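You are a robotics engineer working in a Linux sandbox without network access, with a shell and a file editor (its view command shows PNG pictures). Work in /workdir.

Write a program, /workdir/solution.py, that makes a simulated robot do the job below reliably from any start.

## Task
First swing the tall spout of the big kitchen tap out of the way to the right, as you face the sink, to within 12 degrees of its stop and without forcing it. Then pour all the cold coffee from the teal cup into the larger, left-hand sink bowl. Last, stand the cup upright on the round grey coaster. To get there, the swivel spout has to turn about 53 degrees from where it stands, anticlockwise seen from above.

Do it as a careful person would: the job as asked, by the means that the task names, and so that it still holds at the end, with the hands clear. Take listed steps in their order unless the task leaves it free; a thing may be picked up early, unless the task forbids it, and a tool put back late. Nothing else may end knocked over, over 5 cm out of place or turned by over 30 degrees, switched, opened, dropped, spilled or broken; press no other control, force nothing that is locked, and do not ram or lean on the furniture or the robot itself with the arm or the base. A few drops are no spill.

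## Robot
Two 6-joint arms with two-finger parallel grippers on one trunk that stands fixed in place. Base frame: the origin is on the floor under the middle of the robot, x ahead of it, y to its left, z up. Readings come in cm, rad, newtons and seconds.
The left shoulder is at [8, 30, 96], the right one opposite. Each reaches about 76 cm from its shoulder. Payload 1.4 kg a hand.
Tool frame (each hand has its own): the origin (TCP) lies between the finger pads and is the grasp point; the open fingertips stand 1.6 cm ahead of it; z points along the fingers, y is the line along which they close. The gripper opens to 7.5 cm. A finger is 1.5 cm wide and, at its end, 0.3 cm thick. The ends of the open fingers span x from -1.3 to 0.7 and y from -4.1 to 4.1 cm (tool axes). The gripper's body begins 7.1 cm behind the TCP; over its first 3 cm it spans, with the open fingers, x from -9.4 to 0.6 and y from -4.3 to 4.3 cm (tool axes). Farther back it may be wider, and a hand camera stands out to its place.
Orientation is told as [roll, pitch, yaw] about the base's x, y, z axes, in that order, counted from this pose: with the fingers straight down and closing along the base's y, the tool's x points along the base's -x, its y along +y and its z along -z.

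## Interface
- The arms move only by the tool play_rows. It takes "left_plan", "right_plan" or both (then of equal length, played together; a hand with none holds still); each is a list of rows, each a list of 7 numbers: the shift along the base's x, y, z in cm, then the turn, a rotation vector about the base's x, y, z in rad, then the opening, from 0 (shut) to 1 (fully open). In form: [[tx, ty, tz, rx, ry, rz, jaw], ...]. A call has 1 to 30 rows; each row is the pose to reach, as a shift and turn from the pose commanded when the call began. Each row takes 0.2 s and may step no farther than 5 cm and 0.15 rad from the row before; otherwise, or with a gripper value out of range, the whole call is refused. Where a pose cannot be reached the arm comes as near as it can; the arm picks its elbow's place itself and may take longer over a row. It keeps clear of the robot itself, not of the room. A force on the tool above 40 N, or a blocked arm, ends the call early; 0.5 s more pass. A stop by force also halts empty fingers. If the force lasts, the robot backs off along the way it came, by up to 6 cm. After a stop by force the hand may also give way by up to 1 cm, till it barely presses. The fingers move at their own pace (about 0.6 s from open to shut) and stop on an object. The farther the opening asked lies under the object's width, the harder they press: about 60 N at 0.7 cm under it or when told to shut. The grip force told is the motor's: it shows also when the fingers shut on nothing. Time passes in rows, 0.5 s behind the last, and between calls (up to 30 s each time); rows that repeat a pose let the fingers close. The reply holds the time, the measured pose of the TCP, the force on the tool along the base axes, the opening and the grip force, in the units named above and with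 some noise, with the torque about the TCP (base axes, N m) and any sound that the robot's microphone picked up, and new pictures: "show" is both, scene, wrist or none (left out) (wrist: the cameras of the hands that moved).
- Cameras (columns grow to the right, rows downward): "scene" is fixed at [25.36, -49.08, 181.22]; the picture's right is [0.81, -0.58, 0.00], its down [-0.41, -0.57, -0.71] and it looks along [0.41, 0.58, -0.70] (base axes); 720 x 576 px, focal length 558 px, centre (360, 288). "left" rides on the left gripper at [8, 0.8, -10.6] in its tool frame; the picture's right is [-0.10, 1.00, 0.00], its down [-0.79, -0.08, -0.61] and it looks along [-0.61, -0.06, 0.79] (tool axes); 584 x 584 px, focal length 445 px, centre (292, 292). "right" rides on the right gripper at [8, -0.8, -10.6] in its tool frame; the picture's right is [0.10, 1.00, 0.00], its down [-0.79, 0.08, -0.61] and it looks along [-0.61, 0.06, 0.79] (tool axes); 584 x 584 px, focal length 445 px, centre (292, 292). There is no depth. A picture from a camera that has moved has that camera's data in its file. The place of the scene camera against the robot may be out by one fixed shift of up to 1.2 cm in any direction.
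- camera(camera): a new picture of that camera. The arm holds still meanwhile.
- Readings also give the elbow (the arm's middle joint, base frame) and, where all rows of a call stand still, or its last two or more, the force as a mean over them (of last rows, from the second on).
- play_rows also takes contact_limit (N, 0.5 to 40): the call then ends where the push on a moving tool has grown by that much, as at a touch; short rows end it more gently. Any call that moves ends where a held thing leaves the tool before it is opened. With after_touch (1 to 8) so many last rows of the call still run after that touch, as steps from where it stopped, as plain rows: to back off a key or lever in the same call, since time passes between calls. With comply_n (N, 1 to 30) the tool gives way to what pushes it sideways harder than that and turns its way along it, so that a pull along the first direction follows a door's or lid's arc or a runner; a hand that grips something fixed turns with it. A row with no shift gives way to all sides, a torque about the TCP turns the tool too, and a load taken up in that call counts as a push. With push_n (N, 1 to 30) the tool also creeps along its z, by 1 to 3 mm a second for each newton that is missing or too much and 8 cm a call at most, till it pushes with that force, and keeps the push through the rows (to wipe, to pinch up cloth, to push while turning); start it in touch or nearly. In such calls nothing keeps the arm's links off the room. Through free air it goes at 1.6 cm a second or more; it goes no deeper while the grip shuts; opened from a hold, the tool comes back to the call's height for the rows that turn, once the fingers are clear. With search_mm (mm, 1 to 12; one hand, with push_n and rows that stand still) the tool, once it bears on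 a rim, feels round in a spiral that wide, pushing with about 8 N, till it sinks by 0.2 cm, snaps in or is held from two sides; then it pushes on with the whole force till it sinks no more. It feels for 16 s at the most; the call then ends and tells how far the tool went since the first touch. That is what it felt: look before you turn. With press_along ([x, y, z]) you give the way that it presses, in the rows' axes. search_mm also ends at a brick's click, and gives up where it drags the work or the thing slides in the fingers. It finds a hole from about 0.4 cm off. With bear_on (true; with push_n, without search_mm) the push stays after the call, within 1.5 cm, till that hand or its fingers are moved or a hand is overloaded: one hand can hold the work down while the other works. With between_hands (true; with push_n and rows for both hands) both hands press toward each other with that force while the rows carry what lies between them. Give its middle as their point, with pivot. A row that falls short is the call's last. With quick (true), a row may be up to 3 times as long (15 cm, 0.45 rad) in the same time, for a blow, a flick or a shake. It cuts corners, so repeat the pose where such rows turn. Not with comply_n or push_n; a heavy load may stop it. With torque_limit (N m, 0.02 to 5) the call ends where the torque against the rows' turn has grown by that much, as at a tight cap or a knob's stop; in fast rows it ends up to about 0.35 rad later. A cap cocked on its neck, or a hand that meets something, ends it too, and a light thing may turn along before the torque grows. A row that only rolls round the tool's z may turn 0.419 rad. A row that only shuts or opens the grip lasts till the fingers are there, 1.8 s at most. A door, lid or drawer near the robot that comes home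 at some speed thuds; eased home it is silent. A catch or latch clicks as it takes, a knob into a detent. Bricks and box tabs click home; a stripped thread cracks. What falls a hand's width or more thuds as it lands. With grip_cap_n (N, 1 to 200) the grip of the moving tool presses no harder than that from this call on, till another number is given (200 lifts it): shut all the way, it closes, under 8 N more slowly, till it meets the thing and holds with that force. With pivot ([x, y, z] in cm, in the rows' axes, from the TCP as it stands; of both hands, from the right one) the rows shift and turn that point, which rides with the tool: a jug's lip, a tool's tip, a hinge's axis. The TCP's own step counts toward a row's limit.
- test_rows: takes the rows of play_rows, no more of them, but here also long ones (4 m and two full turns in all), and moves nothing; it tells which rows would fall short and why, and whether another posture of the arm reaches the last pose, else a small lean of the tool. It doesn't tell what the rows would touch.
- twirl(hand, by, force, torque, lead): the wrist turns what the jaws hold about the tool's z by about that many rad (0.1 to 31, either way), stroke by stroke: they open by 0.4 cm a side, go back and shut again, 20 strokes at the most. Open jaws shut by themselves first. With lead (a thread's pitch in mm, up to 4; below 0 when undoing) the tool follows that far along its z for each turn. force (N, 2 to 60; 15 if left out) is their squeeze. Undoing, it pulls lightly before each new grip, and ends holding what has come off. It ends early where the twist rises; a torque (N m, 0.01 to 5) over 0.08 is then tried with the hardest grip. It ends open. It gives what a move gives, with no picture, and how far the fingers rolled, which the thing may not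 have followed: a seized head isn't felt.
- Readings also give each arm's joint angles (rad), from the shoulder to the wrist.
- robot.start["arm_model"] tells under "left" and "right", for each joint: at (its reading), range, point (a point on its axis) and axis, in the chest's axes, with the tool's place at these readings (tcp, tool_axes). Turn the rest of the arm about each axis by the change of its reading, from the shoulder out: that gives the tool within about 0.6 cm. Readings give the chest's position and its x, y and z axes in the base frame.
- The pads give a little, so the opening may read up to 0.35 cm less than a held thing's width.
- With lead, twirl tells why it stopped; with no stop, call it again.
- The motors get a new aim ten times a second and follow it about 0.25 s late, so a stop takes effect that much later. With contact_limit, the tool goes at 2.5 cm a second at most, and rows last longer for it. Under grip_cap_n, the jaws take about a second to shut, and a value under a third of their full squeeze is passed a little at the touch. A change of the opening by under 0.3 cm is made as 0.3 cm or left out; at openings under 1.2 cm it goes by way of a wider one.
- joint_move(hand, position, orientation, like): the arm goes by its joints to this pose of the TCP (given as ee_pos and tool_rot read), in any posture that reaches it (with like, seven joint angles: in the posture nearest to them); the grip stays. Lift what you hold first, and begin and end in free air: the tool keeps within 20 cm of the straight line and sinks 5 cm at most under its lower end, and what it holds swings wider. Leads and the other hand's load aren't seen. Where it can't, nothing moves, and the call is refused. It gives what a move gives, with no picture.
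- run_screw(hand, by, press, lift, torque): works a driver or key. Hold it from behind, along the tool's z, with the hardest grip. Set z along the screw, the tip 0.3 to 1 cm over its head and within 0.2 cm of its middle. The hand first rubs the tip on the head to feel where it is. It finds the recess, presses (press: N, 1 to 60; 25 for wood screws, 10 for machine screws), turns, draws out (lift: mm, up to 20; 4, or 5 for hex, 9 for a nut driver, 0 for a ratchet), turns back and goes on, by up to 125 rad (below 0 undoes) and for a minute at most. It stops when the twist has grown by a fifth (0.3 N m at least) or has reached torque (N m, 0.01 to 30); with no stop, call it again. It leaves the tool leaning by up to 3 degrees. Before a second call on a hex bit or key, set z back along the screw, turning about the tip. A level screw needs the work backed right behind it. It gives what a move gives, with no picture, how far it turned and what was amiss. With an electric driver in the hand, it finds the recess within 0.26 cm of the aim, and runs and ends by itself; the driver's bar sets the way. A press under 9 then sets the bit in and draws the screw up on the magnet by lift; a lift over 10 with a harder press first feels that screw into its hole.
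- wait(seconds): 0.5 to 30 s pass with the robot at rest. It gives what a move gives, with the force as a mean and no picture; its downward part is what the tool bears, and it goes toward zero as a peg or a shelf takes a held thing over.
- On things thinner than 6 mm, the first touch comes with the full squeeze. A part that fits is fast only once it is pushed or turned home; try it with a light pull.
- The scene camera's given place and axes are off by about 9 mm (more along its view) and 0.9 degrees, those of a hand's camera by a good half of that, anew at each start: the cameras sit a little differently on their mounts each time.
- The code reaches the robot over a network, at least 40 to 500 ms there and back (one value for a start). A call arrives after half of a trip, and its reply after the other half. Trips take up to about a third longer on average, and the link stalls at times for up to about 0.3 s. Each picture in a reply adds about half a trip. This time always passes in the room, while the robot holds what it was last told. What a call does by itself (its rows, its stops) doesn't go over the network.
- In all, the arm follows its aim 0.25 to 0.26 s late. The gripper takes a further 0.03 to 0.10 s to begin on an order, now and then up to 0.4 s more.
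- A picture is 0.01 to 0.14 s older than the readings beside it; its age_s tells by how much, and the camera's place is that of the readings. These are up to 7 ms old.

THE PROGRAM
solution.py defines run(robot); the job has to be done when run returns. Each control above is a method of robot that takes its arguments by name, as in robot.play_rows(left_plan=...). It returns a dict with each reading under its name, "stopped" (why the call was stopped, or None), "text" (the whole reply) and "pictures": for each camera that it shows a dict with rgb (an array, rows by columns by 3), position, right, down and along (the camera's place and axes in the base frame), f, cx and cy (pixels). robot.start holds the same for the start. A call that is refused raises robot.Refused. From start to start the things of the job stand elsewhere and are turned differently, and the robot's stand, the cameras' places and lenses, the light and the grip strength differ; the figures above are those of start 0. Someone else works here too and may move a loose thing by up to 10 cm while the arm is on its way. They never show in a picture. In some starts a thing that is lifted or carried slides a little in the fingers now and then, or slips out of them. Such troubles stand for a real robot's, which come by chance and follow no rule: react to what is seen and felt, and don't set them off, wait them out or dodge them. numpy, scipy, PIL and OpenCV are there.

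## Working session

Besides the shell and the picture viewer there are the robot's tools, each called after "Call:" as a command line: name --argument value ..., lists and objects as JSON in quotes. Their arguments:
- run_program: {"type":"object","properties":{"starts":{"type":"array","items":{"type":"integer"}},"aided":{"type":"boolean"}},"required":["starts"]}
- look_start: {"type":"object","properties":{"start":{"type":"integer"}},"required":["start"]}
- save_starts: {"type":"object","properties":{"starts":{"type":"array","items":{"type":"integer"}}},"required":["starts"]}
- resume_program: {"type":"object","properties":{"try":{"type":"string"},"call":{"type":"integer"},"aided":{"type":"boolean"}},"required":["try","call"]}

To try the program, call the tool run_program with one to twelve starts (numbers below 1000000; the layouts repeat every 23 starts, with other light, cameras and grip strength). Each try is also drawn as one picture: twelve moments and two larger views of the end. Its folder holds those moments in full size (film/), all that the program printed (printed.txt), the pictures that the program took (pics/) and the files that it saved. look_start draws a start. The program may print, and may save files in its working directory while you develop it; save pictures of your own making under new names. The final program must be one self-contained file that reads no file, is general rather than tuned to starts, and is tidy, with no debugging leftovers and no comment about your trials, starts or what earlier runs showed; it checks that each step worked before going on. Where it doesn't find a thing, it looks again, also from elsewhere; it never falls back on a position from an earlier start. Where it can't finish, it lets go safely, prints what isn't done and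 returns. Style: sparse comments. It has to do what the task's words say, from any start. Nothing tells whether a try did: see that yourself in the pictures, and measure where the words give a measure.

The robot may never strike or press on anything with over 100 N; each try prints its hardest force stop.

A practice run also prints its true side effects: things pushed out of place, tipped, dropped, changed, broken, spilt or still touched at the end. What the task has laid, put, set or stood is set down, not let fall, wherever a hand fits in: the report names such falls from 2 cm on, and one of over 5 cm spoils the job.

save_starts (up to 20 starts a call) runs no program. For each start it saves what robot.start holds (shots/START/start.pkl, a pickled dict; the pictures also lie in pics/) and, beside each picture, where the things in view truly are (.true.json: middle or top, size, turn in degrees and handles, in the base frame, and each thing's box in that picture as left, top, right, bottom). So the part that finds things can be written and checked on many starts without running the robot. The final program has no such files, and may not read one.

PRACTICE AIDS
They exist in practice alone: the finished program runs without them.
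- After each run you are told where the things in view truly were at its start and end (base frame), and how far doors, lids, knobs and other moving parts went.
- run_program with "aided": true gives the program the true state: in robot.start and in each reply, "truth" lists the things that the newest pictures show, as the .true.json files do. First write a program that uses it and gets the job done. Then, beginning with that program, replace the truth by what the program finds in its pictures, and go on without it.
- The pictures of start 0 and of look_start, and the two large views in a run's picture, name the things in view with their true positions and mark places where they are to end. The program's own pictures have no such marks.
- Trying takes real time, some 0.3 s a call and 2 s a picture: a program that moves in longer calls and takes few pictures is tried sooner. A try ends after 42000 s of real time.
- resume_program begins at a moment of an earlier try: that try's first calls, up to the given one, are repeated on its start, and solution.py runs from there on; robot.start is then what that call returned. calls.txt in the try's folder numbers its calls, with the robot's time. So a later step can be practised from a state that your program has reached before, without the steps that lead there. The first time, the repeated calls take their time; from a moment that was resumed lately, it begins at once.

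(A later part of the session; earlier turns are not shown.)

```bash
cd /workdir && cat src/f_job.py
```

```text
# ---------------------------------------------------------------- the job

CAMERA_IN_TOOL, CAMERA_TILT = np.array([8.0, 0.0, -10.6]), 37.7 * DEG
SWING = 51 * DEG
FULL_WEIGHT, EMPTY_WEIGHT = 3.4, 2.6
RIM_OPENING = 4.5


class Failed(Exception):
    """A step can't be finished."""


class Slipped(Exception):
    """The cup is no longer in the fingers."""


def vantage(arm, target, dip, distance, aside=0.0, below=17 * DEG):
    """A pose from which the hand camera looks down on the target, under the fingertips."""
    yaw = arm.azimuth(target)
    for change in sorted(range(-30, 35, 5), key=abs):
        slope = dip + change * DEG
        eye = target - distance * (np.cos(slope) * heading(yaw + aside) - np.sin(slope) * UP)
        axes = tool(yaw, np.pi / 2 - CAMERA_TILT - slope + below)
        pose = Pose(eye - axes @ CAMERA_IN_TOOL, axes)
        if arm.reaches(pose) and (eye - arm.root) @ heading(yaw) > 11 and slope >= 25 * DEG:
            return pose
    raise Failed("no place to look from")


def rim_hold(side, lean):
    """The cup in the tool frame, pinched by its left (1) or right (-1) wall."""
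    axes = tool(0.0, lean).T
    return Pose(axes @ [-1.1, -3.2 * side, 1.6 - CUP_HEIGHT], axes)


def standing(held, foot, yaw, skew=np.zeros(3)):
    """The tool pose that stands a held cup upright on this spot."""
    axes = about("z", yaw) @ held.axes.T
    return Pose(foot - axes @ held.pos, turn(-skew * [1, 1, 0]) @ axes)


def backed_out(pose, height):
    """Up and back along the middle of the wedge-shaped fingers."""
    return Pose(pose.pos + height * (UP - 0.55 * heading(bearing(pose.axes[:, 2]))), pose.axes)


class Job:
    def __init__(self, robot):
        self.robot = robot
        self.left, self.right = Arm(robot, "left"), Arm(robot, "right")
        self.sink = self.held = self.side = self.source = self.coaster = None
        self.weight = FULL_WEIGHT
        self.undone = ["swing the spout aside", "pour the coffee into the big bowl", "stand the cup on the coaster"]

    # Looking

    def scene(self):
        return View(self.robot.camera(camera="scene")["pictures"]["scene"])

    def look(self, arm):
        picture = self.robot.camera(camera=arm.hand)["pictures"][arm.hand]
        view = View(picture, arm.pose.pos, arm.pose.axes @ arm.mount)
        for hull in gripper_hulls(arm.width):
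            view.hide(arm.pose.pos + hull @ arm.pose.axes.T)
        return view

    def survey(self, arm, target):
        """Views from the scene camera, then from the hand in several directions."""
        yield self.scene()
        for angle in (0, 25 * DEG, -25 * DEG):
            aim = arm.root + about("z", angle) @ (target - arm.root)
            arm.move(vantage(arm, aim, 42 * DEG, 0.85 * apart(aim, arm.root), below=12 * DEG))
            yield self.look(arm)
        self.park(arm)
        yield self.scene()

    def calibrate(self, arm):
        """Finds how the hand camera sits on its mount, from where it shows the fingers."""
        view = self.look(arm).within(arm.pose)
        view.free = np.ones_like(view.free)
        fit = view.locate(Shape(finger_edges(arm.width)), np.zeros(3), [0.5] * 3, skew=0.1 * DEG)
        if fit.edges > 0.45:
            arm.mount = arm.mount - fit.pos

    def park(self, arm):
        if arm.aim.pos[2] < COUNTER + 10:
            above = np.r_[arm.aim.pos[:2], COUNTER + 10.5]
            rises = [Pose(above, tool(arm.azimuth(above), lean * DEG)) for lean in range(10, 100, 5)]
            arm.move(next(filter(arm.reaches, rises), rises[-1]))
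        arm.move(Pose(arm.root + [22, 0, 11], tool(0.0, 20 * DEG)))

    def beside_sink(self):
        return chain(self.sink, Pose(np.array([-42.0, 43.0, 0.0]), np.eye(3))).pos

    # The spout

    def at_spout(self, pivot, angle, back, lean=102 * DEG):
        head = pivot + SPOUT_REACH * heading(angle) + SPOUT_GRIP_HEIGHT * UP
        yaw = self.right.azimuth(head)
        return Pose(head - back * heading(yaw), tool(yaw, lean))

    def inspect_tap(self, pivot, angle, back, spread, angle_spread):
        for farther, lean in ((0, 0), (5, 6), (2, -6)):
            self.right.move(self.at_spout(pivot, angle, back + farther, (83 - 0.8 * back + lean) * DEG))
            tap = find_tap(self.look(self.right), pivot, spread, angle, angle_spread)
            if tap:
                return tap
        return None

    def seek_tap(self):
        for view in self.survey(self.right, np.array([65.0, -10.0, COUNTER])):
            sink = find_sink(view)
            tap = sink and find_tap(view, sink.pos, 1.5, sink.yaw + np.pi, 25 * DEG)
            tap = tap and self.inspect_tap(tap.pos, tap.yaw, 22, 2.5, 6 * DEG)
            if tap:
                self.sink = Pose(np.r_[(sink.pos[:2] + tap.pos[:2]) / 2, COUNTER], about("z", sink.yaw))
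                return tap
        raise Failed("the tap was not found")

    def lead_spout(self, tap, angle):
        """Leads the spout round by its head in a light grip; gives the angle that the hand went with it."""
        arm = self.right
        depths = [d for d in (1.5, 1.0, 0.5) if arm.reaches(self.at_spout(tap.pos, tap.yaw + angle, -d))]
        back = -max(depths, default=0.0)
        arm.move(self.at_spout(tap.pos, tap.yaw, 7))
        arm.move(self.at_spout(tap.pos, tap.yaw, back), step=1.5)
        arm.settle(0.5)
        in_tool = np.array([0.0, 0.0, back])
        origin = arm.pose.pos + arm.pose.axes @ in_tool
        arm.grip(0.0, 8, grip_cap_n=10)
        asked = turned = 0.0
        for _ in range(4):
            if arm.width < 1.5 or turned > angle - DEG or asked > angle + 6 * DEG:
                break
            more = min(angle - turned, 0.9 * angle) if asked == 0 else min(angle - turned, 9 * DEG)
            steps = np.linspace(asked, asked + more, int(more / (2 * DEG)) + 3)[1:]
            arm.play([self.at_spout(tap.pos, tap.yaw + a, back) for a in steps])
            asked += more
            chord = apart(arm.pose.pos + arm.pose.axes @ in_tool, origin)
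            turned = 2 * np.arcsin(chord / (2 * SPOUT_REACH))
        held = arm.width > 1.5
        arm.jaw = FULL_OPENING
        arm.play([self.at_spout(tap.pos, tap.yaw + turned, back)] * 5)
        arm.move(self.at_spout(tap.pos, tap.yaw + turned, 7), step=1.5)
        return turned, held

    def swing_spout(self):
        tap = self.seek_tap()
        left_over = SWING
        for _ in range(4):
            tap = self.inspect_tap(tap.pos, tap.yaw, 11, 1.2, 3 * DEG) or tap
            turned, held = self.lead_spout(tap, left_over)
            after = self.inspect_tap(tap.pos, tap.yaw + turned, 22, 1.5, 25 * DEG)
            if after and not (held and abs(wrap(after.yaw - tap.yaw - turned)) < 8 * DEG):
                turned = wrap(after.yaw - tap.yaw)
            elif not held:
                break
            left_over -= turned
            print(f"The spout has turned by {(SWING - left_over) / DEG:.1f} degrees.")
            if left_over < 3.5 * DEG:
                self.park(self.right)
                return
            tap = after or tap._replace(yaw=tap.yaw + turned)
        raise Failed("the spout did not turn far enough")

    # Taking the cup

    def follow_cup(self, cup):
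        """Looks at the cup from above till it is where it was last seen."""
        for _ in range(3):
            self.left.move(vantage(self.left, cup.pos + 4.25 * UP, 50 * DEG, 31))
            view = self.look(self.left)
            cup, before = find_cup(view, cup.pos, 5), cup
            if not cup or apart(cup.pos, before.pos) < 5:
                return cup and (cup, view)
        return None

    def seek_cup(self):
        seen = self.source and self.follow_cup(self.source)
        for view in () if seen else self.survey(self.left, self.beside_sink()):
            cup = find_cup(view, self.beside_sink(), 12)
            seen = cup and self.follow_cup(cup)
            if seen:
                break
        if not seen:
            raise Failed("the cup was not found standing on the counter")
        self.source = seen[0]
        return seen

    def choose_hold(self, cup, handle):
        """Side, lean and yaw of a pinch that keeps the handle away from the fingers and from the lip."""
        options = []
        for side in (1, -1):
            for lean in np.array([50, 55, 60]) * DEG:
                for offset in np.arange(-30, 31, 5) * DEG:
                    yaw = self.left.azimuth(cup.pos) + offset
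                    grasp = standing(rim_hold(side, lean), cup.pos, yaw)
                    gap = abs(wrap(handle - yaw - side * np.pi / 2))
                    if gap > 55 * DEG and self.left.reaches(grasp, Pose(grasp.pos + 4 * UP, grasp.axes)):
                        cost = abs(offset) + 4 * lean + 2 * max(0, gap - 150 * DEG) + 0.5 * max(0, 80 * DEG - gap)
                        options.append((cost, side, lean, yaw))
        if not options:
            raise Failed("the cup is out of reach")
        return min(options)[1:]

    def check_hold(self):
        """Updates how the cup sits in the fingers; gives the view, with the cup masked."""
        arm = self.left
        view = self.look(arm)
        change = arm.width > 0.25 and find_held(view, chain(arm.pose, self.held))
        if not change:
            raise Slipped
        self.held = chain(self.held, change)
        arm.load_at = self.held.pos + 4 * self.held.axes[:, 2]
        cup = chain(arm.pose, self.held)
        view.hide(cup.pos + cup_hull() @ cup.axes.T)
        return view

    def pick_cup(self):
        arm = self.left
        for _ in range(5):
            arm.jaw = RIM_OPENING
            cup, view = self.seek_cup()
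            self.side, lean, yaw = self.choose_hold(cup, find_handle(view, cup))
            held = rim_hold(self.side, lean)
            arm.move(backed_out(standing(held, cup.pos, yaw, cup.skew), 5.5))
            near = find_cup(self.look(arm), cup.pos, 2)
            if not near or apart(near.pos, cup.pos) > 2.5:
                continue
            grasp = standing(held, near.pos, yaw, near.skew)
            arm.move(backed_out(grasp, 4))
            arm.settle()
            arm.move(grasp, step=1.0)
            arm.settle()
            self.skew = near.skew
            if find_held(self.look(arm), chain(arm.pose, held)):
                arm.grip(0.0)
                if 0.25 < arm.width < 1.8:
                    self.held, self.yaw, self.free_trim = held, yaw, arm.trim
                    arm.load_at = held.pos + 4 * held.axes[:, 2]
                    arm.play([grasp] * 3, load=self.weight)
                    arm.move(backed_out(grasp, 3), step=0.8)
                    arm.settle(0.5)
                    self.check_hold()
                    return
                arm.grip(RIM_OPENING)
            arm.move(backed_out(grasp, 6), step=1.5)
        raise Failed("the cup could not be gripped")

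    # Pouring

    def carry(self, foot, step=1.6):
        yaw = self.left.azimuth(foot) + self.side * 3.2 / apart(foot, self.left.root)
        self.left.move(standing(self.held, foot, yaw, self.skew), step=step, swing=0.06)

    def tipping(self, t):
        """Tool pose at a stage of the pour, with the cup's lip kept over the bowl."""
        arm = self.left
        bowl = self.sink.pos + self.sink.axes @ BOWL_FROM_TAP
        lip = arm.root + min(np.clip(apart(bowl, arm.root), 58, 65), 57 + 20 * t) * heading(arm.azimuth(bowl))
        lip[2] = COUNTER + 11 - 3 * t
        lean = np.arctan2(-self.held.axes[0, 2], -self.held.axes[2, 2])
        axes = tool(0.0, lean + (100 * DEG - lean) * t, self.side * 1.92 * t)
        to_lip = axes @ (self.held.pos + self.held.axes @ [0, -self.side * CUP_RADIUS, CUP_HEIGHT])
        to_wrist = axes @ WRIST_IN_TOOL - to_lip
        swing = about("z", arm.azimuth(lip) + np.arcsin(to_wrist[1] / apart(lip, arm.root)))
        return Pose(lip - swing @ to_lip, swing @ axes)

    def pour(self):
        arm = self.left
        here = (chain(arm.aim, self.held).pos - self.sink.pos) @ self.sink.axes
        for y in (here[1], 24.0):
            self.carry(self.sink.pos + self.sink.axes @ [min(here[0], -41.0), y, 3.0])
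        arm.move(self.tipping(0.0), step=1.6, swing=0.06)
        self.check_hold()
        arm.play([self.tipping(t) for t in np.linspace(0, 0.35, 12)])
        arm.play([self.tipping(t) for t in np.linspace(0.35, 1, 28)], load=EMPTY_WEIGHT)
        arm.play([arm.aim] * 10)
        self.check_hold()
        tilt = np.arccos(chain(arm.pose, self.held).axes[2, 2])
        print(f"The cup is tipped by {tilt / DEG:.0f} degrees.")
        self.weight = EMPTY_WEIGHT
        arm.play([self.tipping(t) for t in np.linspace(1, 0, 24)])
        self.check_hold()
        self.carry(self.sink.pos + self.sink.axes @ [-44.0, 24.0, 4.0])
        return tilt > 98 * DEG

    # Setting the cup down

    def seek_coaster(self):
        for view in self.survey(self.left, self.beside_sink()):
            coaster = find_coaster(view, self.beside_sink(), 10)
            if coaster:
                return coaster
        raise Failed("the coaster was not found")

    def follow_coaster(self, coaster):
        arm = self.left
        for _ in range(3):
            arm.move(vantage(arm, coaster.pos, 42 * DEG, 29, self.side * 18 * DEG, 12 * DEG))
            coaster, before = find_coaster(self.check_hold(), coaster.pos, 5), coaster
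            if not coaster or apart(coaster.pos, before.pos) < 4:
                return coaster
        return None

    def set_down(self, foot):
        arm = self.left
        self.carry(foot + 2.5 * UP)
        arm.settle()
        self.check_hold()
        self.carry(foot + 0.8 * UP, step=0.6)
        arm.settle()
        self.carry(foot, step=0.3)
        arm.trim = self.free_trim
        arm.play([arm.aim] * 5, load=0.0)
        arm.grip(RIM_OPENING)
        self.held = None
        arm.move(backed_out(arm.aim, 6), step=1.2)

    def run(self):
        for arm in (self.right, self.left):
            arm.jaw = FULL_OPENING
            self.park(arm)
            arm.restart(arm.drag)
            self.calibrate(arm)
        self.swing_spout()
        self.pick_cup()
        self.pour()
        coaster = self.follow_coaster(self.seek_coaster())
        self.skew = coaster.skew
        self.set_down(coaster.pos + COASTER_HEIGHT * UP)
        self.left.move(vantage(self.left, coaster.pos + 3 * UP, 55 * DEG, 32))
        self.look(self.left)
        self.park(self.left)
        self.scene()


def run(robot):
    Job(robot).run()
```

```bash
cd /workdir && cat src/shim.py lib.py show.py build.sh
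```

```text
# ==== development only
import pickle, sys, traceback
OVERRIDE = True
_LOG, _T = [], {}
np.set_printoptions(precision=2, suppress=True, linewidth=200)


def _truth(r):
    for t in r.get("truth") or []:
        _T[t["name"]] = t


def _true(kind):
    t = _T.get({"cup": "teal coffee cup", "coaster": "slate coaster", "tap": "swivel spout", "sink": "swivel spout"}[kind])
    if not t: return None
    if kind == "cup": return np.r_[(np.array(t["centre"]) - 1.8 * heading(t["yaw"] * DEG))[:2], COUNTER], t["yaw"] * DEG
    if kind == "coaster": return np.r_[t["centre"][:2], COUNTER], 0.0
    return np.array(t["pivot"]), (204 + t["now"]) * DEG if kind == "tap" else 0.0


class _Robot:
    def __init__(self, robot):
        self.r, self.start, self.Refused, self.n = robot, robot.start, robot.Refused, 0
        _truth(robot.start)

    def __getattr__(self, name):
        def call(**kw):
            r = getattr(self.r, name)(**kw)
            self.n += 1
            _truth(r)
            if r.get("stopped"): print("   STOPPED", self.n, r["stopped"])
            for l in r["text"].split("\n"):
                if any(w in l for w in ("sound", "heard", "thud", "click")): print("   ", l)
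            self.last = r
            return r
        return call


def _caller():
    return "/".join(f.name for f in traceback.extract_stack()[-6:-2] if f.name not in ("run", "<module>", "call"))


def _wrap():
    g = globals()
    look, scene, play, locate = Job.look, Job.scene, Arm.play, View.locate

    def note(job, view, arm):
        view.tag = job.robot.n
        _LOG.append(dict(n=job.robot.n, who=_caller(), cam=arm.hand if arm else "scene", truth=copy.deepcopy(_T),
                         fresh=[t["name"] for t in job.robot.last.get("truth") or []],
                         pic={k: v for k, v in job.robot.last["pictures"][arm.hand if arm else "scene"].items() if k != "rgb"},
                         pose=arm and tuple(arm.pose), mount=arm and arm.mount.copy(), width=arm and arm.width,
                         held=job.held and tuple(job.held), side=job.side, sink=job.sink and tuple(job.sink), calls=[]))
        c = _T.get("teal coffee cup")
        if job.held and c and "teal coffee cup" in _LOG[-1]["fresh"]:
            print("   true cup", c["centre"], "tilt", c["tilt"], c["foot_top_z"], "yaw", c["yaw"])
        return view
    Job.look = lambda self, arm: note(self, look(self, arm), arm)
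    Job.scene = lambda self: note(self, scene(self), None)

    def play2(self, poses, *a, **kw):
        room = min(self.joints(p)[1] for p in poses)
        try:
            play(self, poses, *a, **kw)
        finally:
            r = self.robot.last
            print("  ", self.robot.n, "t%.0f" % r["time"], _caller(), self.hand, self.aim.pos.round(1), "err", self.pose.pos - self.aim.pos,
                  (rotvec(self.pose.axes @ self.aim.axes.T) / DEG).round(1), "w", self.width, "F", r[self.hand + "_contact_force"],
                  "trim", (self.trim / DEG).round(1), "ROOM %.2f" % room if room < 0.03 else "")
    Arm.play = play2

    def locate2(self, *a, **kw):
        g["_fit"] = locate(self, *a, **kw)
        return _fit
    View.locate = locate2

    def finder(kind):
        real = g["find_" + kind]

        def find(view, *a, **kw):
            fit = real(view, *a, **kw)
            _LOG[-1]["calls"].append((kind, a, kw, tuple(_fit), fit is not None))
            t = _true(kind)
            line = "FIT %s #%d %s %s pos %s yaw %.1f skew %s edges %.2f fill %.2f" % (
                kind, view.tag, _LOG[-1]["cam"], "ok" if fit else "NONE", _fit.pos, _fit.yaw / DEG, (_fit.skew / DEG).round(1), _fit.edges, _fit.fill)
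            if t:
                err = _fit.pos - t[0]
                if kind == "tap":
                    err = err + SPOUT_REACH * (heading(_fit.yaw) - heading(t[1]))
                    line += " yawerr %.1f" % (wrap(_fit.yaw - t[1]) / DEG)
                line += " ERR %s" % err
                if OVERRIDE and (not fit or np.linalg.norm(err) > (7 if _LOG[-1]["cam"] == "scene" else 3)):
                    line += " OVERRIDE"
                    fit = Fit(t[0], t[1], np.zeros(3), 1.0, 1.0)
            print(line)
            return fit
        g["find_" + kind] = find
    for kind in ("cup", "coaster", "tap", "sink"):
        finder(kind)
    handle, held, calibrate = find_handle, find_held, Job.calibrate

    def handle2(view, cup):
        h, t = handle(view, cup), _true("cup")
        print("FIT handle %.0f" % (wrap(h) / DEG), "ERR %.0f" % (wrap(h - t[1]) / DEG) if t else "")
        return t[1] if OVERRIDE and t else h

    def held2(view, frame):
        p = held(view, frame)
        _LOG[-1]["calls"].append(("held", (tuple(frame),), {}, tuple(_fit), p is not None))
        print("FIT held #%d" % view.tag, "ok" if p else "NONE", _fit.pos, (_fit.skew / DEG).round(1), "edges %.2f fill %.2f" % (_fit.edges, _fit.fill))
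        return p

    def calibrate2(self, arm):
        calibrate(self, arm)
        print("FIT mount", arm.hand, arm.mount, "edges %.2f" % _fit.edges)
    g["find_handle"], g["find_held"], Job.calibrate = handle2, held2, calibrate2


_wrap()
_run = run


def run(robot):
    try:
        _run(_Robot(robot))
    except Exception:
        traceback.print_exc(file=sys.stdout)
    finally:
        pickle.dump(_LOG, open("log.pkl", "wb"))
import glob,pickle,json,os,time,sys
for _f in sorted(glob.glob('/workdir/src/[a-f]_*.py')): exec(compile(open(_f).read(),_f,'exec'))
np.set_printoptions(precision=2,suppress=True,linewidth=170)
def dots(im,uv,col=(0,255,0),s=1,r=1):
    for p in np.reshape(uv,(-1,2)):
        if np.all(np.abs(p)<5000): cv2.circle(im,tuple(np.round(((p+.5)*s-.5)*16).astype(int)),int(r*16),col,-1,cv2.LINE_AA,4)
def bgr(p,s=1):
    im=p['rgb'][:,:,::-1].copy()
    return cv2.resize(im,None,fx=s,fy=s,interpolation=cv2.INTER_CUBIC) if s!=1 else im
def label(im,t):
    im=np.ascontiguousarray(im);cv2.putText(im,t,(4,16),0,.5,(0,0,0),3);cv2.putText(im,t,(4,16),0,.5,(0,255,255),1);return im
def grid(ims,cols,out,sc=1):
    H=max(i.shape[0] for i in ims);W=max(i.shape[1] for i in ims)
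    ims=[cv2.copyMakeBorder(np.ascontiguousarray(i),0,H-i.shape[0],0,W-i.shape[1],0) for i in ims]
    while len(ims)%cols: ims.append(ims[0]*0)
    m=np.vstack([np.hstack(ims[i:i+cols]) for i in range(0,len(ims),cols)])
    cv2.imwrite(out,cv2.resize(m,None,fx=sc,fy=sc,interpolation=cv2.INTER_AREA))
def shot(s):
    d=pickle.load(open(f'/workdir/shots/{s}/start.pkl','rb'))
    return d,{x['name']:x for x in json.load(open(f'/workdir/shots/{s}/pics/000_scene.true.json'))['things']}
def placing(f): return np.r_[f.pos,f.yaw,f.skew][None]
SHOTS=sorted(int(x) for x in os.listdir('/workdir/shots'))
def entries(run):
    """Logged views of a run, with their pictures."""
    L=pickle.load(open(run+'/log.pkl','rb'))
    files=[f for f in sorted(glob.glob(run+'/pics/*.png')) if not os.path.basename(f).startswith('000_')]
    assert len(files)==len(L),(run,len(files),len(L))
    for e,f in zip(L,files):
        assert e['cam'] in f
        e['file']=f;e['name']=os.path.basename(run).replace('_start','/')+'#%d'%e['n']
    return L
def picture(e): return dict(e['pic'],rgb=cv2.imread(e['file'])[:,:,::-1].copy())
def view_of(e):
    p=picture(e)
    if e['cam']=='scene': return View(p)
    pose=Pose(*e['pose']);v=View(p,pose.pos,pose.axes@e['mount'])
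    for h in gripper_hulls(e['width']): v.hide(pose.pos+h@pose.axes.T)
    return v
def true_of(e,kind):
    t=e['truth'].get({"cup":"teal coffee cup","coaster":"slate coaster","tap":"swivel spout","sink":"swivel spout"}[kind])
    if not t: return None
    if kind=="cup": return np.r_[(np.array(t["centre"])-1.8*heading(t["yaw"]*DEG))[:2],COUNTER],t["yaw"]*DEG
    if kind=="coaster": return np.r_[t["centre"][:2],COUNTER],0.0
    return np.array(t["pivot"]),(204+t["now"])*DEG if kind=="tap" else 0.0
def drawn(e,fits=None,v=None,text=''):
    v=v or view_of(e);im=bgr(picture(e))
    edge=cv2.Canny((v.free*255).astype(np.uint8),50,100)>0;im[edge]=(255,0,255)
    for kind,a,kw,f,ok in (e['calls'] if fits is None else fits):
        f=Fit(*f);w=v.within(Pose(*a[0])) if kind=='held' else v
        sh={'cup':CUP,'held':CUP,'coaster':COASTER,'tap':TAP,'sink':SINK}[kind]
        dots(im,w.contour(sh.edges,placing(f))[0],(0,255,0) if ok else (0,0,255),r=1.3);text+=' %s %.2f/%.2f'%(kind[:4],f.edges,f.fill)
    return label(im if e['cam']=='scene' else im[::-1,::-1],e['name']+text)
from lib import *
# show.py cols scale filter runs...
ims=[]
for r in sys.argv[4:]:
    for e in entries(r):
        if any(k in e['who']+':'+e['cam']+':'+','.join(c[0] for c in e['calls'])+'#%d;'%e['n'] for k in sys.argv[3].split('|')): ims.append(drawn(e))
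grid(ims,int(sys.argv[1]),'v/a.png',float(sys.argv[2]))
#!/bin/sh
cd /workdir; cat src/[a-f]_*.py > solution.py
[ "$1" = dev ] && cat src/shim.py >> solution.py
[ "$1" = log ] && sed 's/^OVERRIDE = True/OVERRIDE = False/' src/shim.py >> solution.py
python -c "import solution" && wc -l solution.py
```

```bash
cd /workdir && ls runs && cut -c1-230 runs/007_start0/printed.txt
```

```text
003_start0
004_start0
005_start0
006_start0
006_start4
007_start0
007_start4
   1 t2 park/move right [ 30.4 -30.  102. ] err [-0.14  0.03  0.3 ] [-0.  -0.2 -0. ] w 7.5 F [1.5, -0.6, -1.8] trim [0. 0. 0. 0. 0. 0.] 
   2 t4 park/move right [ 28. -30. 107.] err [-0.15 -0.02  0.35] [-0.1 -0.4 -0.1] w 7.5 F [-0.3, -0.1, -1.9] trim [0. 0. 0. 0. 0. 0.] 
FIT mount right [-0.18  0.66  0.2 ] edges 0.79
   4 t7 park/move left [ 30.6  30.2 102. ] err [0.01 0.07 0.19] [ 0.3 -0.2 -0.2] w 7.5 F [-0.3, -0.5, -1.8] trim [0. 0. 0. 0. 0. 0.] 
   5 t9 park/move left [ 28.  30. 107.] err [-0.05 -0.03  0.2 ] [-0.1 -0.2  0.1] w 7.5 F [0.4, -0.7, -3.2] trim [0. 0. 0. 0. 0. 0.] 
FIT mount left [ 0.78  0.56 -0.23] edges 0.79
FIT sink #7 scene ok pos [ 99.54 -15.93  92.22] yaw 0.3 skew [-0.9  0.8  0. ] edges 0.45 fill 0.00 ERR [ 2.04 -0.63  0.72]
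FIT tap #7 scene ok pos [ 99.63 -15.24  92.08] yaw 169.5 skew [-0.4  0.9 -0.2] edges 0.60 fill 0.73 yawerr 0.5 ERR [ 2.09 -0.15  0.58]
   8 t15 swing_spout/seek_tap/inspect_tap/move right [ 54.3 -16.6 111.4] err [ 0.25  0.16 -0.47] [-0.1  0.8  0. ] w 7.5 F [-6.9, -2.3, -4.5] trim [0. 0. 0. 0. 0. 0.] 
FIT tap #9 right ok pos [ 97.08 -14.78  91.32] yaw 170.1 skew [ 1.6 -4.4 -0.8] edges 0.73 fill 0.71 yawerr 1.1 ERR [-0.51  0.04 -0.18]
   10 t18 swing_spout/inspect_tap/move right [ 62.4 -13.7 110.6] err [ 0.13  0.13 -0.42] [-0.3  0.6  0.5] w 7.5 F [-5.0, -2.4, -1.6] trim [0. 0. 0. 0. 0. 0.] 
FIT tap #11 right ok pos [ 98.1  -14.81  91.  ] yaw 170.3 skew [ 2.  -3.8 -0.2] edges 0.70 fill 0.64 yawerr 1.3 ERR [ 0.5  -0.05 -0.5 ]
   12 t21 swing_spout/lead_spout/move right [ 67.2 -12.6 110.3] err [-0.01  0.26 -0.69] [-0.5  0.6  0.6] w 7.5 F [-0.6, -0.2, 1.4] trim [0. 0. 0. 0. 0. 0.] 
   13 t24 swing_spout/lead_spout/move right [ 75.4 -10.3 110.3] err [-0.03  0.3  -0.06] [-0.3  0.   0.5] w 7.5 F [-7.1, -2.6, -0.6] trim [0. 0. 0. 0. 0. 0.] 
   14 t30 swing_spout/lead_spout/grip right [ 75.4 -10.3 110.3] err [ 0.17 -0.01 -0.19] [-0.6  0.4  0. ] w 3.22 F [-3.6, -1.2, 0.6] trim [0. 0. 0. 0. 0. 0.] 
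   15 t36 swing_spout/lead_spout right [ 79.8 -29.3 110.3] err [-0.02  0.63 -0.11] [-0.2  0.6  1.4] w 3.07 F [-10.7, 0.1, 0.1] trim [0. 0. 0. 0. 0. 0.] 
   16 t38 swing_spout/lead_spout right [ 81.4 -31.2 110.3] err [0.06 0.52 0.04] [-0.3  0.3  1.4] w 3.06 F [10.3, 0.1, 2.7] trim [0. 0. 0. 0. 0. 0.] 
   17 t40 swing_spout/lead_spout right [ 81.3 -31.1 110.3] err [ 0.11  0.29 -1.07] [-0.4  1.1  0.9] w 7.5 F [3.1, -0.5, -0.1] trim [0. 0. 0. 0. 0. 0.] 
   18 t43 swing_spout/lead_spout/move right [ 72.8 -31.  110.3] err [ 0.17  0.23 -0.96] [-0.4  1.3  0.8] w 7.5 F [6.4, -0.4, -0.4] trim [0. 0. 0. 0. 0. 0.] 
   19 t46 swing_spout/inspect_tap/move right [ 57.8 -30.8 110.3] err [ 0.24  0.11 -0.2 ] [-0.   0.1  0.6] w 7.5 F [1.4, 0.6, -0.8] trim [0. 0. 0. 0. 0. 0.] 
FIT tap #20 right ok pos [ 98.01 -14.74  90.84] yaw 217.4 skew [ 1.  -3.  -0.3] edges 0.65 fill 0.79 yawerr 0.9 ERR [ 0.73  0.26 -0.66]
The spout has turned by 51.3 degrees.
   21 t51 swing_spout/park/move right [ 28. -30. 107.] err [-0.13  0.12 -0.43] [0.4 0.6 0.2] w 7.5 F [1.3, -0.5, 1.4] trim [0. 0. 0. 0. 0. 0.] 
FIT cup #22 scene ok pos [64.61 28.61 91.73] yaw -116.8 skew [-0.4  0.2  0. ] edges 0.78 fill 0.92 ERR [3.14 0.97 0.23]
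   23 t55 pick_cup/seek_cup/follow_cup/move left [ 51.8  28.9 109.5] err [ 0.1   0.03 -0.15] [0.1 0.1 0.1] w 4.5 F [-5.7, 0.7, -4.3] trim [0. 0. 0. 0. 0. 0.] 
FIT cup #24 left ok pos [60.87 27.04 91.74] yaw 172.3 skew [-2.1  2.5  0.8] edges 0.72 fill 0.87 ERR [-0.6  -0.6   0.24]
FIT handle -100 ERR 5
   25 t58 pick_cup/move left [ 58.1  29.5 104.1] err [ 0.03  0.03 -0.47] [ 0.2  0.3 -0.1] w 4.5 F [-2.1, 1.4, -1.1] trim [0. 0. 0. 0. 0. 0.] 
FIT cup #26 left ok pos [62.48 27.82 91.61] yaw -177.0 skew [ 1.2  1.2 -0. ] edges 0.59 fill 0.70 ERR [1.01 0.18 0.11]
   27 t60 pick_cup/move left [ 60.5  30.6 102.5] err [-0.    0.05 -0.16] [ 0.5  0.1 -0. ] w 4.5 F [-5.1, 1.2, -1.7] trim [0. 0. 0. 0. 0. 0.] 
   28 t63 pick_cup/move left [62.6 31.2 98.5] err [-0.43 -0.1  -0.74] [-0.2  1.6 -0.2] w 4.5 F [0.4, 0.1, 2.3] trim [0. 0. 0. 0. 0. 0.] 
   29 t64 pick_cup/settle left [62.6 31.2 98.5] err [-0.27 -0.08 -0.79] [-0.1  1.2 -0.4] w 4.5 F [-2.5, 0.0, 0.4] trim [ 0.  -0.2 -0.2 -0.9  0.3  0. ] 
   30 t65 pick_cup/settle left [62.6 31.2 98.5] err [-0.09 -0.04 -0.48] [-0.   0.8 -0.3] w 4.5 F [-6.4, 0.6, -1.3] trim [ 0.  -0.5 -0.6 -1.2  0.6 -0.1] 
   31 t66 pick_cup/settle left [62.6 31.2 98.5] err [ 0.03 -0.05 -0.36] [-0.1  0.3 -0.1] w 4.5 F [-2.8, -0.2, -0.7] trim [-0.  -0.8 -0.6 -1.4  0.8 -0.2] 
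FIT held #32 ok [-0.64  0.2   1.32] [ 0.6 10.2  3.8] edges 0.44 fill 0.59
   33 t69 pick_cup/grip left [62.6 31.2 98.5] err [ 0.05 -0.03 -0.27] [ 0.1  0.3 -0.3] w 1.2 F [-2.5, -0.4, 0.3] trim [-0.  -0.8 -0.6 -1.4  0.8 -0.2] 
   34 t71 pick_cup left [62.6 31.2 98.5] err [0.33 0.05 0.04] [ 0.2 -0.8  0.1] w 1.2 F [4.6, -0.2, -2.8] trim [-0.  -0.8 -0.6 -1.4  0.8 -0.2] 
   35 t73 pick_cup/move left [ 61.   30.8 101.5] err [0.51 0.37 0.85] [ 0.4 -1.7  0.6] w 1.2 F [0.5, 0.4, -5.9] trim [-0.  -0.8 -0.6 -1.4  0.8 -0.2] 
   36 t74 pick_cup/settle left [ 61.   30.8 101.5] err [0.4  0.01 0.82] [ 0.1 -1.5  0.3] w 1.2 F [7.6, -0.5, -1.8] trim [-0.2 -0.8 -0.  -0.6  0.3 -0.3] 
   37 t76 pick_cup/settle left [ 61.   30.8 101.5] err [-0.08 -0.01  0.45] [ 0.2 -0.4  0.2] w 1.2 F [3.1, 0.0, -2.7] trim [-0.1 -0.7  0.5 -0.1  0.  -0.2] 
   true cup [61.0, 26.3, 99.4] tilt 2 [95.0, 103.8] yaw -93.0
FIT held #38 ok [-0.16  0.41  0.99] [1.6 9.9 2. ] edges 0.44 fill 0.62
   39 t79 pour/carry/move left [ 58.3  30.5 100.4] err [-0.19 -0.11  0.42] [-0.1 -0.4  0. ] w 1.18 F [-8.6, 0.1, -7.9] trim [-0.1 -0.7  0.5 -0.1  0.  -0.2] 
   40 t84 pour/carry/move left [ 59.3  10.6 100.4] err [-0.26 -0.02  0.18] [ 0.2 -0.1  0.2] w 1.18 F [-6.5, 2.7, -5.9] trim [-0.1 -0.7  0.5 -0.1  0.  -0.2] 
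   41 t86 pour/move left [59.3  6.8 99.7] err [-0.04  0.03  0.38] [-0.2 -0.2  0. ] w 1.18 F [-8.1, 3.3, -6.3] trim [-0.1 -0.7  0.5 -0.1  0.  -0.2] 
   true cup [56.1, 3.7, 97.7] tilt 9 [92.8, 102.7] yaw -133.0
FIT held #42 ok [-0.05 -0.08  0.01] [ 0.9 -0.9  0.7] edges 0.46 fill 0.56
   43 t90 pour left [ 68.    0.9 102.9] err [-0.68  0.14 -4.31] [ 2.6  5.1 -0.1] w 1.18 F [-11.1, 6.0, -5.0] trim [-0.1 -0.7  0.5 -0.1  0.  -0.2] ROOM -0.09
   44 t96 pour left [ 63.2  -4.9 106.2] err [-0.21  0.07  0.18] [-0.5  0.2 -0.3] w 1.18 F [-0.4, -0.3, -0.7] trim [-0.1 -0.7  0.5 -0.1  0.  -0.2] ROOM -0.10
   45 t99 pour left [ 63.2  -4.9 106.2] err [-0.22  0.06  0.14] [-0.5  0.2 -0.3] w 1.18 F [0.5, 0.2, -0.8] trim [-0.1 -0.7  0.5 -0.1  0.  -0.2] 
   true cup [66.4, -2.3, 102.4] tilt 111 [94.8, 110.1] yaw 67.0
FIT held #46 ok [0.16 0.14 0.01] [-0.5  1.2 -0.3] edges 0.41 fill 0.56
The cup is tipped by 108 degrees.
   47 t106 pour left [59.2  6.8 99.6] err [-0.23 -0.07 -0.3 ] [ 0.1  0.4 -0.2] w 1.17 F [8.2, -3.3, -0.9] trim [-0.1 -0.7  0.5 -0.1  0.  -0.2] ROOM -0.17
   true cup [55.6, 3.3, 96.9] tilt 9 [91.9, 102.0] yaw -134.0
FIT held #48 ok [-0.   -0.17 -0.06] [-0.3 -1.3  0.5] edges 0.40 fill 0.61
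   49 t108 pour/carry/move left [ 56.3  10.7 101.4] err [-0.16  0.02 -0.33] [ 0.3  0.2 -0. ] w 1.17 F [6.1, -3.1, 0.9] trim [-0.1 -0.7  0.5 -0.1  0.  -0.2] 
   true cup [53.2, 7.0, 98.5] tilt 7 [93.9, 103.2] yaw -128.0
FIT coaster #50 scene ok pos [50.64 26.69 91.53] yaw -108.5 skew [-0.1  0.  -0. ] edges 0.69 fill 0.56 ERR [3.34 1.49 0.03]
   51 t112 follow_coaster/move left [ 41.1  20.7 104.2] err [-0.26  0.15 -0.24] [0.5 0.1 0. ] w 1.17 F [6.3, -2.1, 1.2] trim [-0.1 -0.7  0.5 -0.1  0.  -0.2] 
   true cup [38.3, 16.6, 102.3] tilt 26 [96.2, 108.4] yaw -113.0
FIT held #52 ok [ 0.   -0.   -0.04] [-0.   0.5 -0.1] edges 0.49 fill 0.61
FIT coaster #52 left ok pos [47.51 25.24 91.48] yaw -173.3 skew [ 0.1  0.6 -0.1] edges 0.81 fill 0.50 ERR [ 0.21  0.04 -0.02]
   53 t116 set_down/carry/move left [ 48.8  28.1 100.6] err [-0.3  -0.06  0.02] [ 0.2 -0.   0.4] w 1.17 F [2.0, -0.4, -0.6] trim [-0.1 -0.7  0.5 -0.1  0.  -0.2] 
   54 t118 set_down/settle left [ 48.8  28.1 100.6] err [-0.13  0.04  0.1 ] [-0.  -0.4  0.1] w 1.17 F [1.5, -0.7, -0.9] trim [ 0.1 -0.1 -0.  -0.1 -0.4  0.1] 
   true cup [47.0, 23.7, 98.3] tilt 7 [93.6, 103.0] yaw -110.0
FIT held #55 ok [-0.02 -0.03  0.01] [-0.4 -0.7  0.5] edges 0.45 fill 0.54
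   56 t120 set_down/carry/move left [48.8 28.1 98.8] err [ 0.   -0.04  0.25] [-0.  -0.8 -0.3] w 1.17 F [6.8, -0.7, 1.1] trim [ 0.1 -0.1 -0.  -0.1 -0.4  0.1] 
   57 t121 set_down/settle left [48.8 28.1 98.8] err [ 0.01 -0.    0.21] [-0.1 -0.7 -0.2] w 1.17 F [-0.3, -0.5, -1.6] trim [ 0.1  0.4 -0.5  0.6 -0.2 -0.1] 
   58 t123 set_down/carry/move left [48.8 28.1 98. ] err [0.19 0.04 0.93] [-0.2 -1.1 -0.1] w 1.17 F [-0.3, -0.2, 1.3] trim [ 0.1  0.4 -0.5  0.6 -0.2 -0.1] 
   59 t125 set_down left [48.8 28.1 98. ] err [0.46 0.2  0.92] [ 0.2 -2.1  0.3] w 1.15 F [2.2, -0.5, 1.9] trim [-0.  -0.8 -0.6 -1.4  0.8 -0.2] 
   60 t128 set_down/grip left [48.8 28.1 98. ] err [0.45 0.15 0.91] [ 0.2 -2.   0.3] w 4.46 F [-0.1, -0.2, -0.9] trim [-0.  -0.8 -0.6 -1.4  0.8 -0.2] 
   61 t131 set_down/move left [ 45.5  28.  104. ] err [0.75 0.28 1.22] [ 0.3 -2.9  0.5] w 4.46 F [0.7, 0.6, -2.0] trim [-0.  -0.8 -0.6 -1.4  0.8 -0.2] 
   62 t133 move left [ 36.6  26.5 110.7] err [0.71 0.12 0.63] [ 0.4 -2.5  0.7] w 4.46 F [-2.4, 0.4, -2.3] trim [-0.  -0.8 -0.6 -1.4  0.8 -0.2] 
   64 t136 park/move left [ 28.  30. 107.] err [0.52 0.16 0.52] [ 0.7 -3.   0.2] w 4.46 F [0.7, -1.8, 2.4] trim [-0.  -0.8 -0.6 -1.4  0.8 -0.2] 
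```

```bash
cd /workdir && python show.py 4 0.7 'left' runs/007_start0 && ls runs/007_start0 runs/007_start0/film && cut -c1-230 runs/007_start4/printed.txt | grep -v "^   [0-9]* t.*right"
```

```text
runs/007_start0:
calls.txt
film
film.png
log.pkl
pics
printed.txt
solution.py

runs/007_start0/film:
00_0s.png
01_10s.png
02_21s.png
03_36s.png
04_51s.png
05_58s.png
06_71s.png
07_86s.png
08_106s.png
09_116s.png
10_131s.png
11_136s.png
FIT mount right [ 1.09  0.31 -0.57] edges 0.78
   4 t9 park/move left [ 49.8  29.8 102. ] err [ 0.07 -0.01 -0.02] [0.2 0.  0.1] w 7.5 F [-0.7, 0.0, -2.2] trim [0. 0. 0. 0. 0. 0.] 
   5 t13 park/move left [ 28.  30. 107.] err [-0.14 -0.04 -0.09] [0.2 0.  0.1] w 7.5 F [2.1, -0.7, 1.4] trim [0. 0. 0. 0. 0. 0.] 
FIT mount left [-0.73  0.04  0.71] edges 0.79
FIT sink #7 scene ok pos [88.77  9.21 91.77] yaw 0.1 skew [ 0.2  0.5 -0. ] edges 0.52 fill 0.00 ERR [ 1.27 -0.49  0.27]
FIT tap #7 scene ok pos [89.23  9.02 91.71] yaw 169.1 skew [0.1 0.6 0. ] edges 0.59 fill 0.65 yawerr 0.1 ERR [ 1.72 -0.74  0.21]
FIT tap #9 right ok pos [88.55 10.29 92.35] yaw 164.8 skew [-0.4  4.8 -0.4] edges 0.59 fill 0.69 yawerr -4.2 ERR [1.45 2.33 0.85]
FIT tap #11 right ok pos [88.07  9.93 93.06] yaw 166.3 skew [-0.3  5.2 -0.3] edges 0.50 fill 0.60 yawerr -2.7 ERR [0.81 1.35 1.56]
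FIT tap #23 right ok pos [87.89  9.65 92.08] yaw 217.1 skew [1.3 5.2 0.5] edges 0.68 fill 0.65 yawerr -0.9 ERR [0.15 0.26 0.58]
The spout has turned by 50.9 degrees.
FIT cup #25 scene ok pos [51.63 52.83 91.57] yaw -170.5 skew [ 0.2  0.1 -0. ] edges 0.77 fill 0.87 ERR [ 2.56 -0.07  0.07]
   26 t63 pick_cup/seek_cup/follow_cup/move left [ 41.3  47.6 110.4] err [ 0.22 -0.02  0.05] [-0.1 -0.  -0.3] w 4.51 F [-4.3, -2.4, -4.2] trim [0. 0. 0. 0. 0. 0.] 
FIT cup #27 left ok pos [48.99 51.92 91.55] yaw -153.8 skew [-4.1 -0.4  0.5] edges 0.77 fill 0.83 ERR [-0.08 -0.98  0.05]
FIT handle 172 ERR -172
   28 t66 pick_cup/move left [ 45.9  53.8 104. ] err [ 0.06 -0.11 -0.01] [-0.2  0.3  0.1] w 4.51 F [3.5, 0.9, 1.9] trim [0. 0. 0. 0. 0. 0.] 
FIT cup #29 left ok pos [48.62 52.58 91.78] yaw -165.0 skew [-1.  -1.3 -0.1] edges 0.59 fill 0.63 ERR [-0.45 -0.32  0.28]
   30 t68 pick_cup/move left [ 46.2  54.9 102.7] err [0.19 0.01 0.08] [-0.1  0.  -0.3] w 4.51 F [-3.1, -2.4, -2.6] trim [0. 0. 0. 0. 0. 0.] 
   31 t70 pick_cup/move left [48.2 55.9 98.7] err [-0.03 -0.06 -0.11] [-0.3  0.2 -0.5] w 4.51 F [-0.1, 0.2, 2.3] trim [0. 0. 0. 0. 0. 0.] 
FIT held #32 ok [ 0.76 -0.06 -0.01] [ 0.2  3.6 -3.6] edges 0.40 fill 0.61
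   33 t73 pick_cup/grip left [48.2 55.9 98.7] err [ 0.01 -0.02 -0.14] [-0.3  0.1 -0.4] w 0.98 F [-1.4, -1.6, 1.2] trim [0. 0. 0. 0. 0. 0.] 
   34 t74 pick_cup left [48.2 55.9 98.7] err [ 0.09 -0.04 -0.06] [-0.2 -0.1 -0.4] w 0.98 F [-3.6, -1.7, -2.8] trim [0. 0. 0. 0. 0. 0.] 
   35 t77 pick_cup/move left [ 46.7  55.1 101.7] err [ 0.14 -0.04 -0.15] [-0.4  0.2 -0.4] w 0.98 F [0.8, 0.1, -5.9] trim [0. 0. 0. 0. 0. 0.] 
   true cup [49.4, 51.6, 98.7] tilt 1 [94.3, 103.1] yaw -17.0
FIT held #36 ok [ 0.59 -0.06  0.21] [ 0.3  3.3 -3.7] edges 0.37 fill 0.58
   37 t79 pour/carry/move left [ 46.3  55.4 101.2] err [ 0.08  0.06 -0.03] [-0.   0.4 -0.1] w 0.98 F [-3.9, -2.9, -5.1] trim [0. 0. 0. 0. 0. 0.] 
   38 t83 pour/carry/move left [ 47.6  37.  101.2] err [ 0.04  0.05 -0.11] [0.1 0.2 0.1] w 0.98 F [3.3, 1.7, -1.2] trim [0. 0. 0. 0. 0. 0.] 
   39 t88 pour/move left [ 62.4  25.1 100.7] err [0.12 0.12 0.17] [-0.  -0.1  0.1] w 0.98 F [-7.9, 1.5, -5.2] trim [0. 0. 0. 0. 0. 0.] 
   true cup [62.7, 21.0, 98.1] tilt 4 [93.6, 102.6] yaw -48.0
FIT held #40 ok [-0.1   0.12 -0.09] [ 0.6 -0.5  0.8] edges 0.42 fill 0.62
   41 t92 pour left [ 66.3  23.5 103.9] err [ 0.02  0.16 -0.6 ] [-0.1  1.1  0.2] w 0.98 F [7.4, -1.2, -1.6] trim [0. 0. 0. 0. 0. 0.] 
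   42 t98 pour left [ 62.6  16.7 106.5] err [ 0.05  0.27 -0.2 ] [-0.1  0.8  0.2] w 0.98 F [1.1, -0.1, -0.2] trim [0. 0. 0. 0. 0. 0.] 
   43 t101 pour left [ 62.6  16.7 106.5] err [ 0.05  0.26 -0.23] [-0.   0.8  0.1] w 0.98 F [-0.1, 0.6, -0.6] trim [0. 0. 0. 0. 0. 0.] 
   true cup [66.3, 19.1, 102.8] tilt 109 [95.2, 110.4] yaw -37.0
FIT held #44 ok [-0.11  0.03  0.08] [0.9 0.9 0.9] edges 0.42 fill 0.57
The cup is tipped by 109 degrees.
   45 t107 pour left [ 62.8  24.8 100.5] err [-0.14  0.11 -0.89] [ 0.3  1.3 -0.1] w 0.98 F [2.7, -0.4, -4.0] trim [0. 0. 0. 0. 0. 0.] 
   true cup [62.7, 20.5, 96.8] tilt 5 [92.1, 101.5] yaw -49.0
FIT held #46 ok [ 0.13 -0.08  0.1 ] [-1.5  0.5 -0.2] edges 0.41 fill 0.62
   47 t113 pour/carry/move left [ 44.6  36.9 102.1] err [ 0.09  0.   -0.1 ] [-0.2  0.4 -0.3] w 0.98 F [3.8, -1.6, -0.1] trim [0. 0. 0. 0. 0. 0.] 
   true cup [45.8, 32.6, 99.3] tilt 5 [94.5, 104.0] yaw -36.0
FIT coaster #48 scene ok pos [37.65 51.45 91.54] yaw -169.3 skew [-0.  0. -0.] edges 0.83 fill 0.88 ERR [ 2.05 -0.55  0.04]
   49 t117 follow_coaster/move left [ 33.9  40.8 104.2] err [0.08 0.08 0.01] [-0.   0.5 -0.4] w 0.98 F [-2.9, -2.1, -4.6] trim [0. 0. 0. 0. 0. 0.] 
   true cup [36.0, 36.9, 101.5] tilt 27 [94.8, 108.2] yaw -13.0
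FIT held #50 ok [ 0.73 -0.41 -0.06] [ 2.3  0.6 -4.5] edges 0.42 fill 0.56
FIT coaster #50 left ok pos [35.88 52.11 91.39] yaw -124.4 skew [-1.  -1.1 -0. ] edges 0.87 fill 0.44 ERR [ 0.28  0.11 -0.11]
   51 t121 set_down/carry/move left [ 33.4  54.7 101.2] err [-0.01 -0.06  0.45] [ 0.2 -0.3 -0.1] w 0.98 F [0.5, -1.3, -0.6] trim [0. 0. 0. 0. 0. 0.] 
   52 t122 set_down/settle left [ 33.4  54.7 101.2] err [-0.03 -0.02  0.17] [ 0.2 -0.3 -0.1] w 0.98 F [-0.8, -1.1, -0.2] trim [ 0.   0.3  0.4 -0.4  0.1 -0. ] 
   true cup [36.3, 51.5, 98.4] tilt 4 [93.7, 103.0] yaw -9.0
FIT held #53 ok [-0.32  0.4   0.11] [-0.3 -0.4  2.1] edges 0.41 fill 0.53
   54 t125 set_down/carry/move left [33.9 54.6 99.3] err [0.15 0.24 0.05] [ 0.3 -0.5 -0. ] w 0.98 F [-0.3, 1.7, 0.6] trim [ 0.   0.3  0.4 -0.4  0.1 -0. ] 
   55 t126 set_down/settle left [33.9 54.6 99.3] err [0.23 0.24 0.01] [ 0.4 -0.5 -0. ] w 0.95 F [-3.1, -0.4, -0.9] trim [-0.2  0.1  0.4  0.2  0.3 -0.1] 
   56 t127 set_down/settle left [33.9 54.6 99.3] err [0.24 0.22 0.03] [ 0.4 -0.5 -0. ] w 0.95 F [-1.0, 1.7, -0.4] trim [-0.3 -0.1  0.3  1.   0.4 -0.2] 
   57 t128 set_down/settle left [33.9 54.6 99.3] err [0.24 0.16 0.06] [ 0.6 -0.3  0.1] w 0.95 F [-0.1, 1.9, -0.8] trim [-0.3 -0.3  0.2  1.8  0.4 -0.2] 
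   58 t130 set_down/carry/move left [33.9 54.6 98.5] err [0.33 0.22 0.78] [ 1.  -0.8  0.1] w 0.95 F [0.7, 1.8, 3.7] trim [-0.3 -0.3  0.2  1.8  0.4 -0.2] 
   59 t132 set_down left [33.9 54.6 98.5] err [0.45 0.37 0.72] [ 1.3 -1.4  0.1] w 0.95 F [-1.3, -1.5, 4.5] trim [0. 0. 0. 0. 0. 0.] 
   60 t134 set_down/grip left [33.9 54.6 98.5] err [0.38 0.3  0.28] [ 0.7 -0.8  0.1] w 4.45 F [-1.3, 0.3, 2.3] trim [0. 0. 0. 0. 0. 0.] 
   61 t137 set_down/move left [ 31.4  52.5 104.5] err [0.17 0.   0.3 ] [ 0.3 -0.3  0.2] w 4.45 F [-0.1, -0.1, -3.1] trim [0. 0. 0. 0. 0. 0.] 
   62 t139 move left [ 27.1  45.6 110.7] err [0.22 0.09 0.03] [-0.1  0.2 -0.2] w 4.45 F [0.3, 1.8, 3.1] trim [0. 0. 0. 0. 0. 0.] 
   64 t143 park/move left [ 28.  30. 107.] err [-0.01  0.02  0.14] [-0.1 -0.4 -0. ] w 4.45 F [0.4, 1.3, 2.6] trim [0. 0. 0. 0. 0. 0.] 
```

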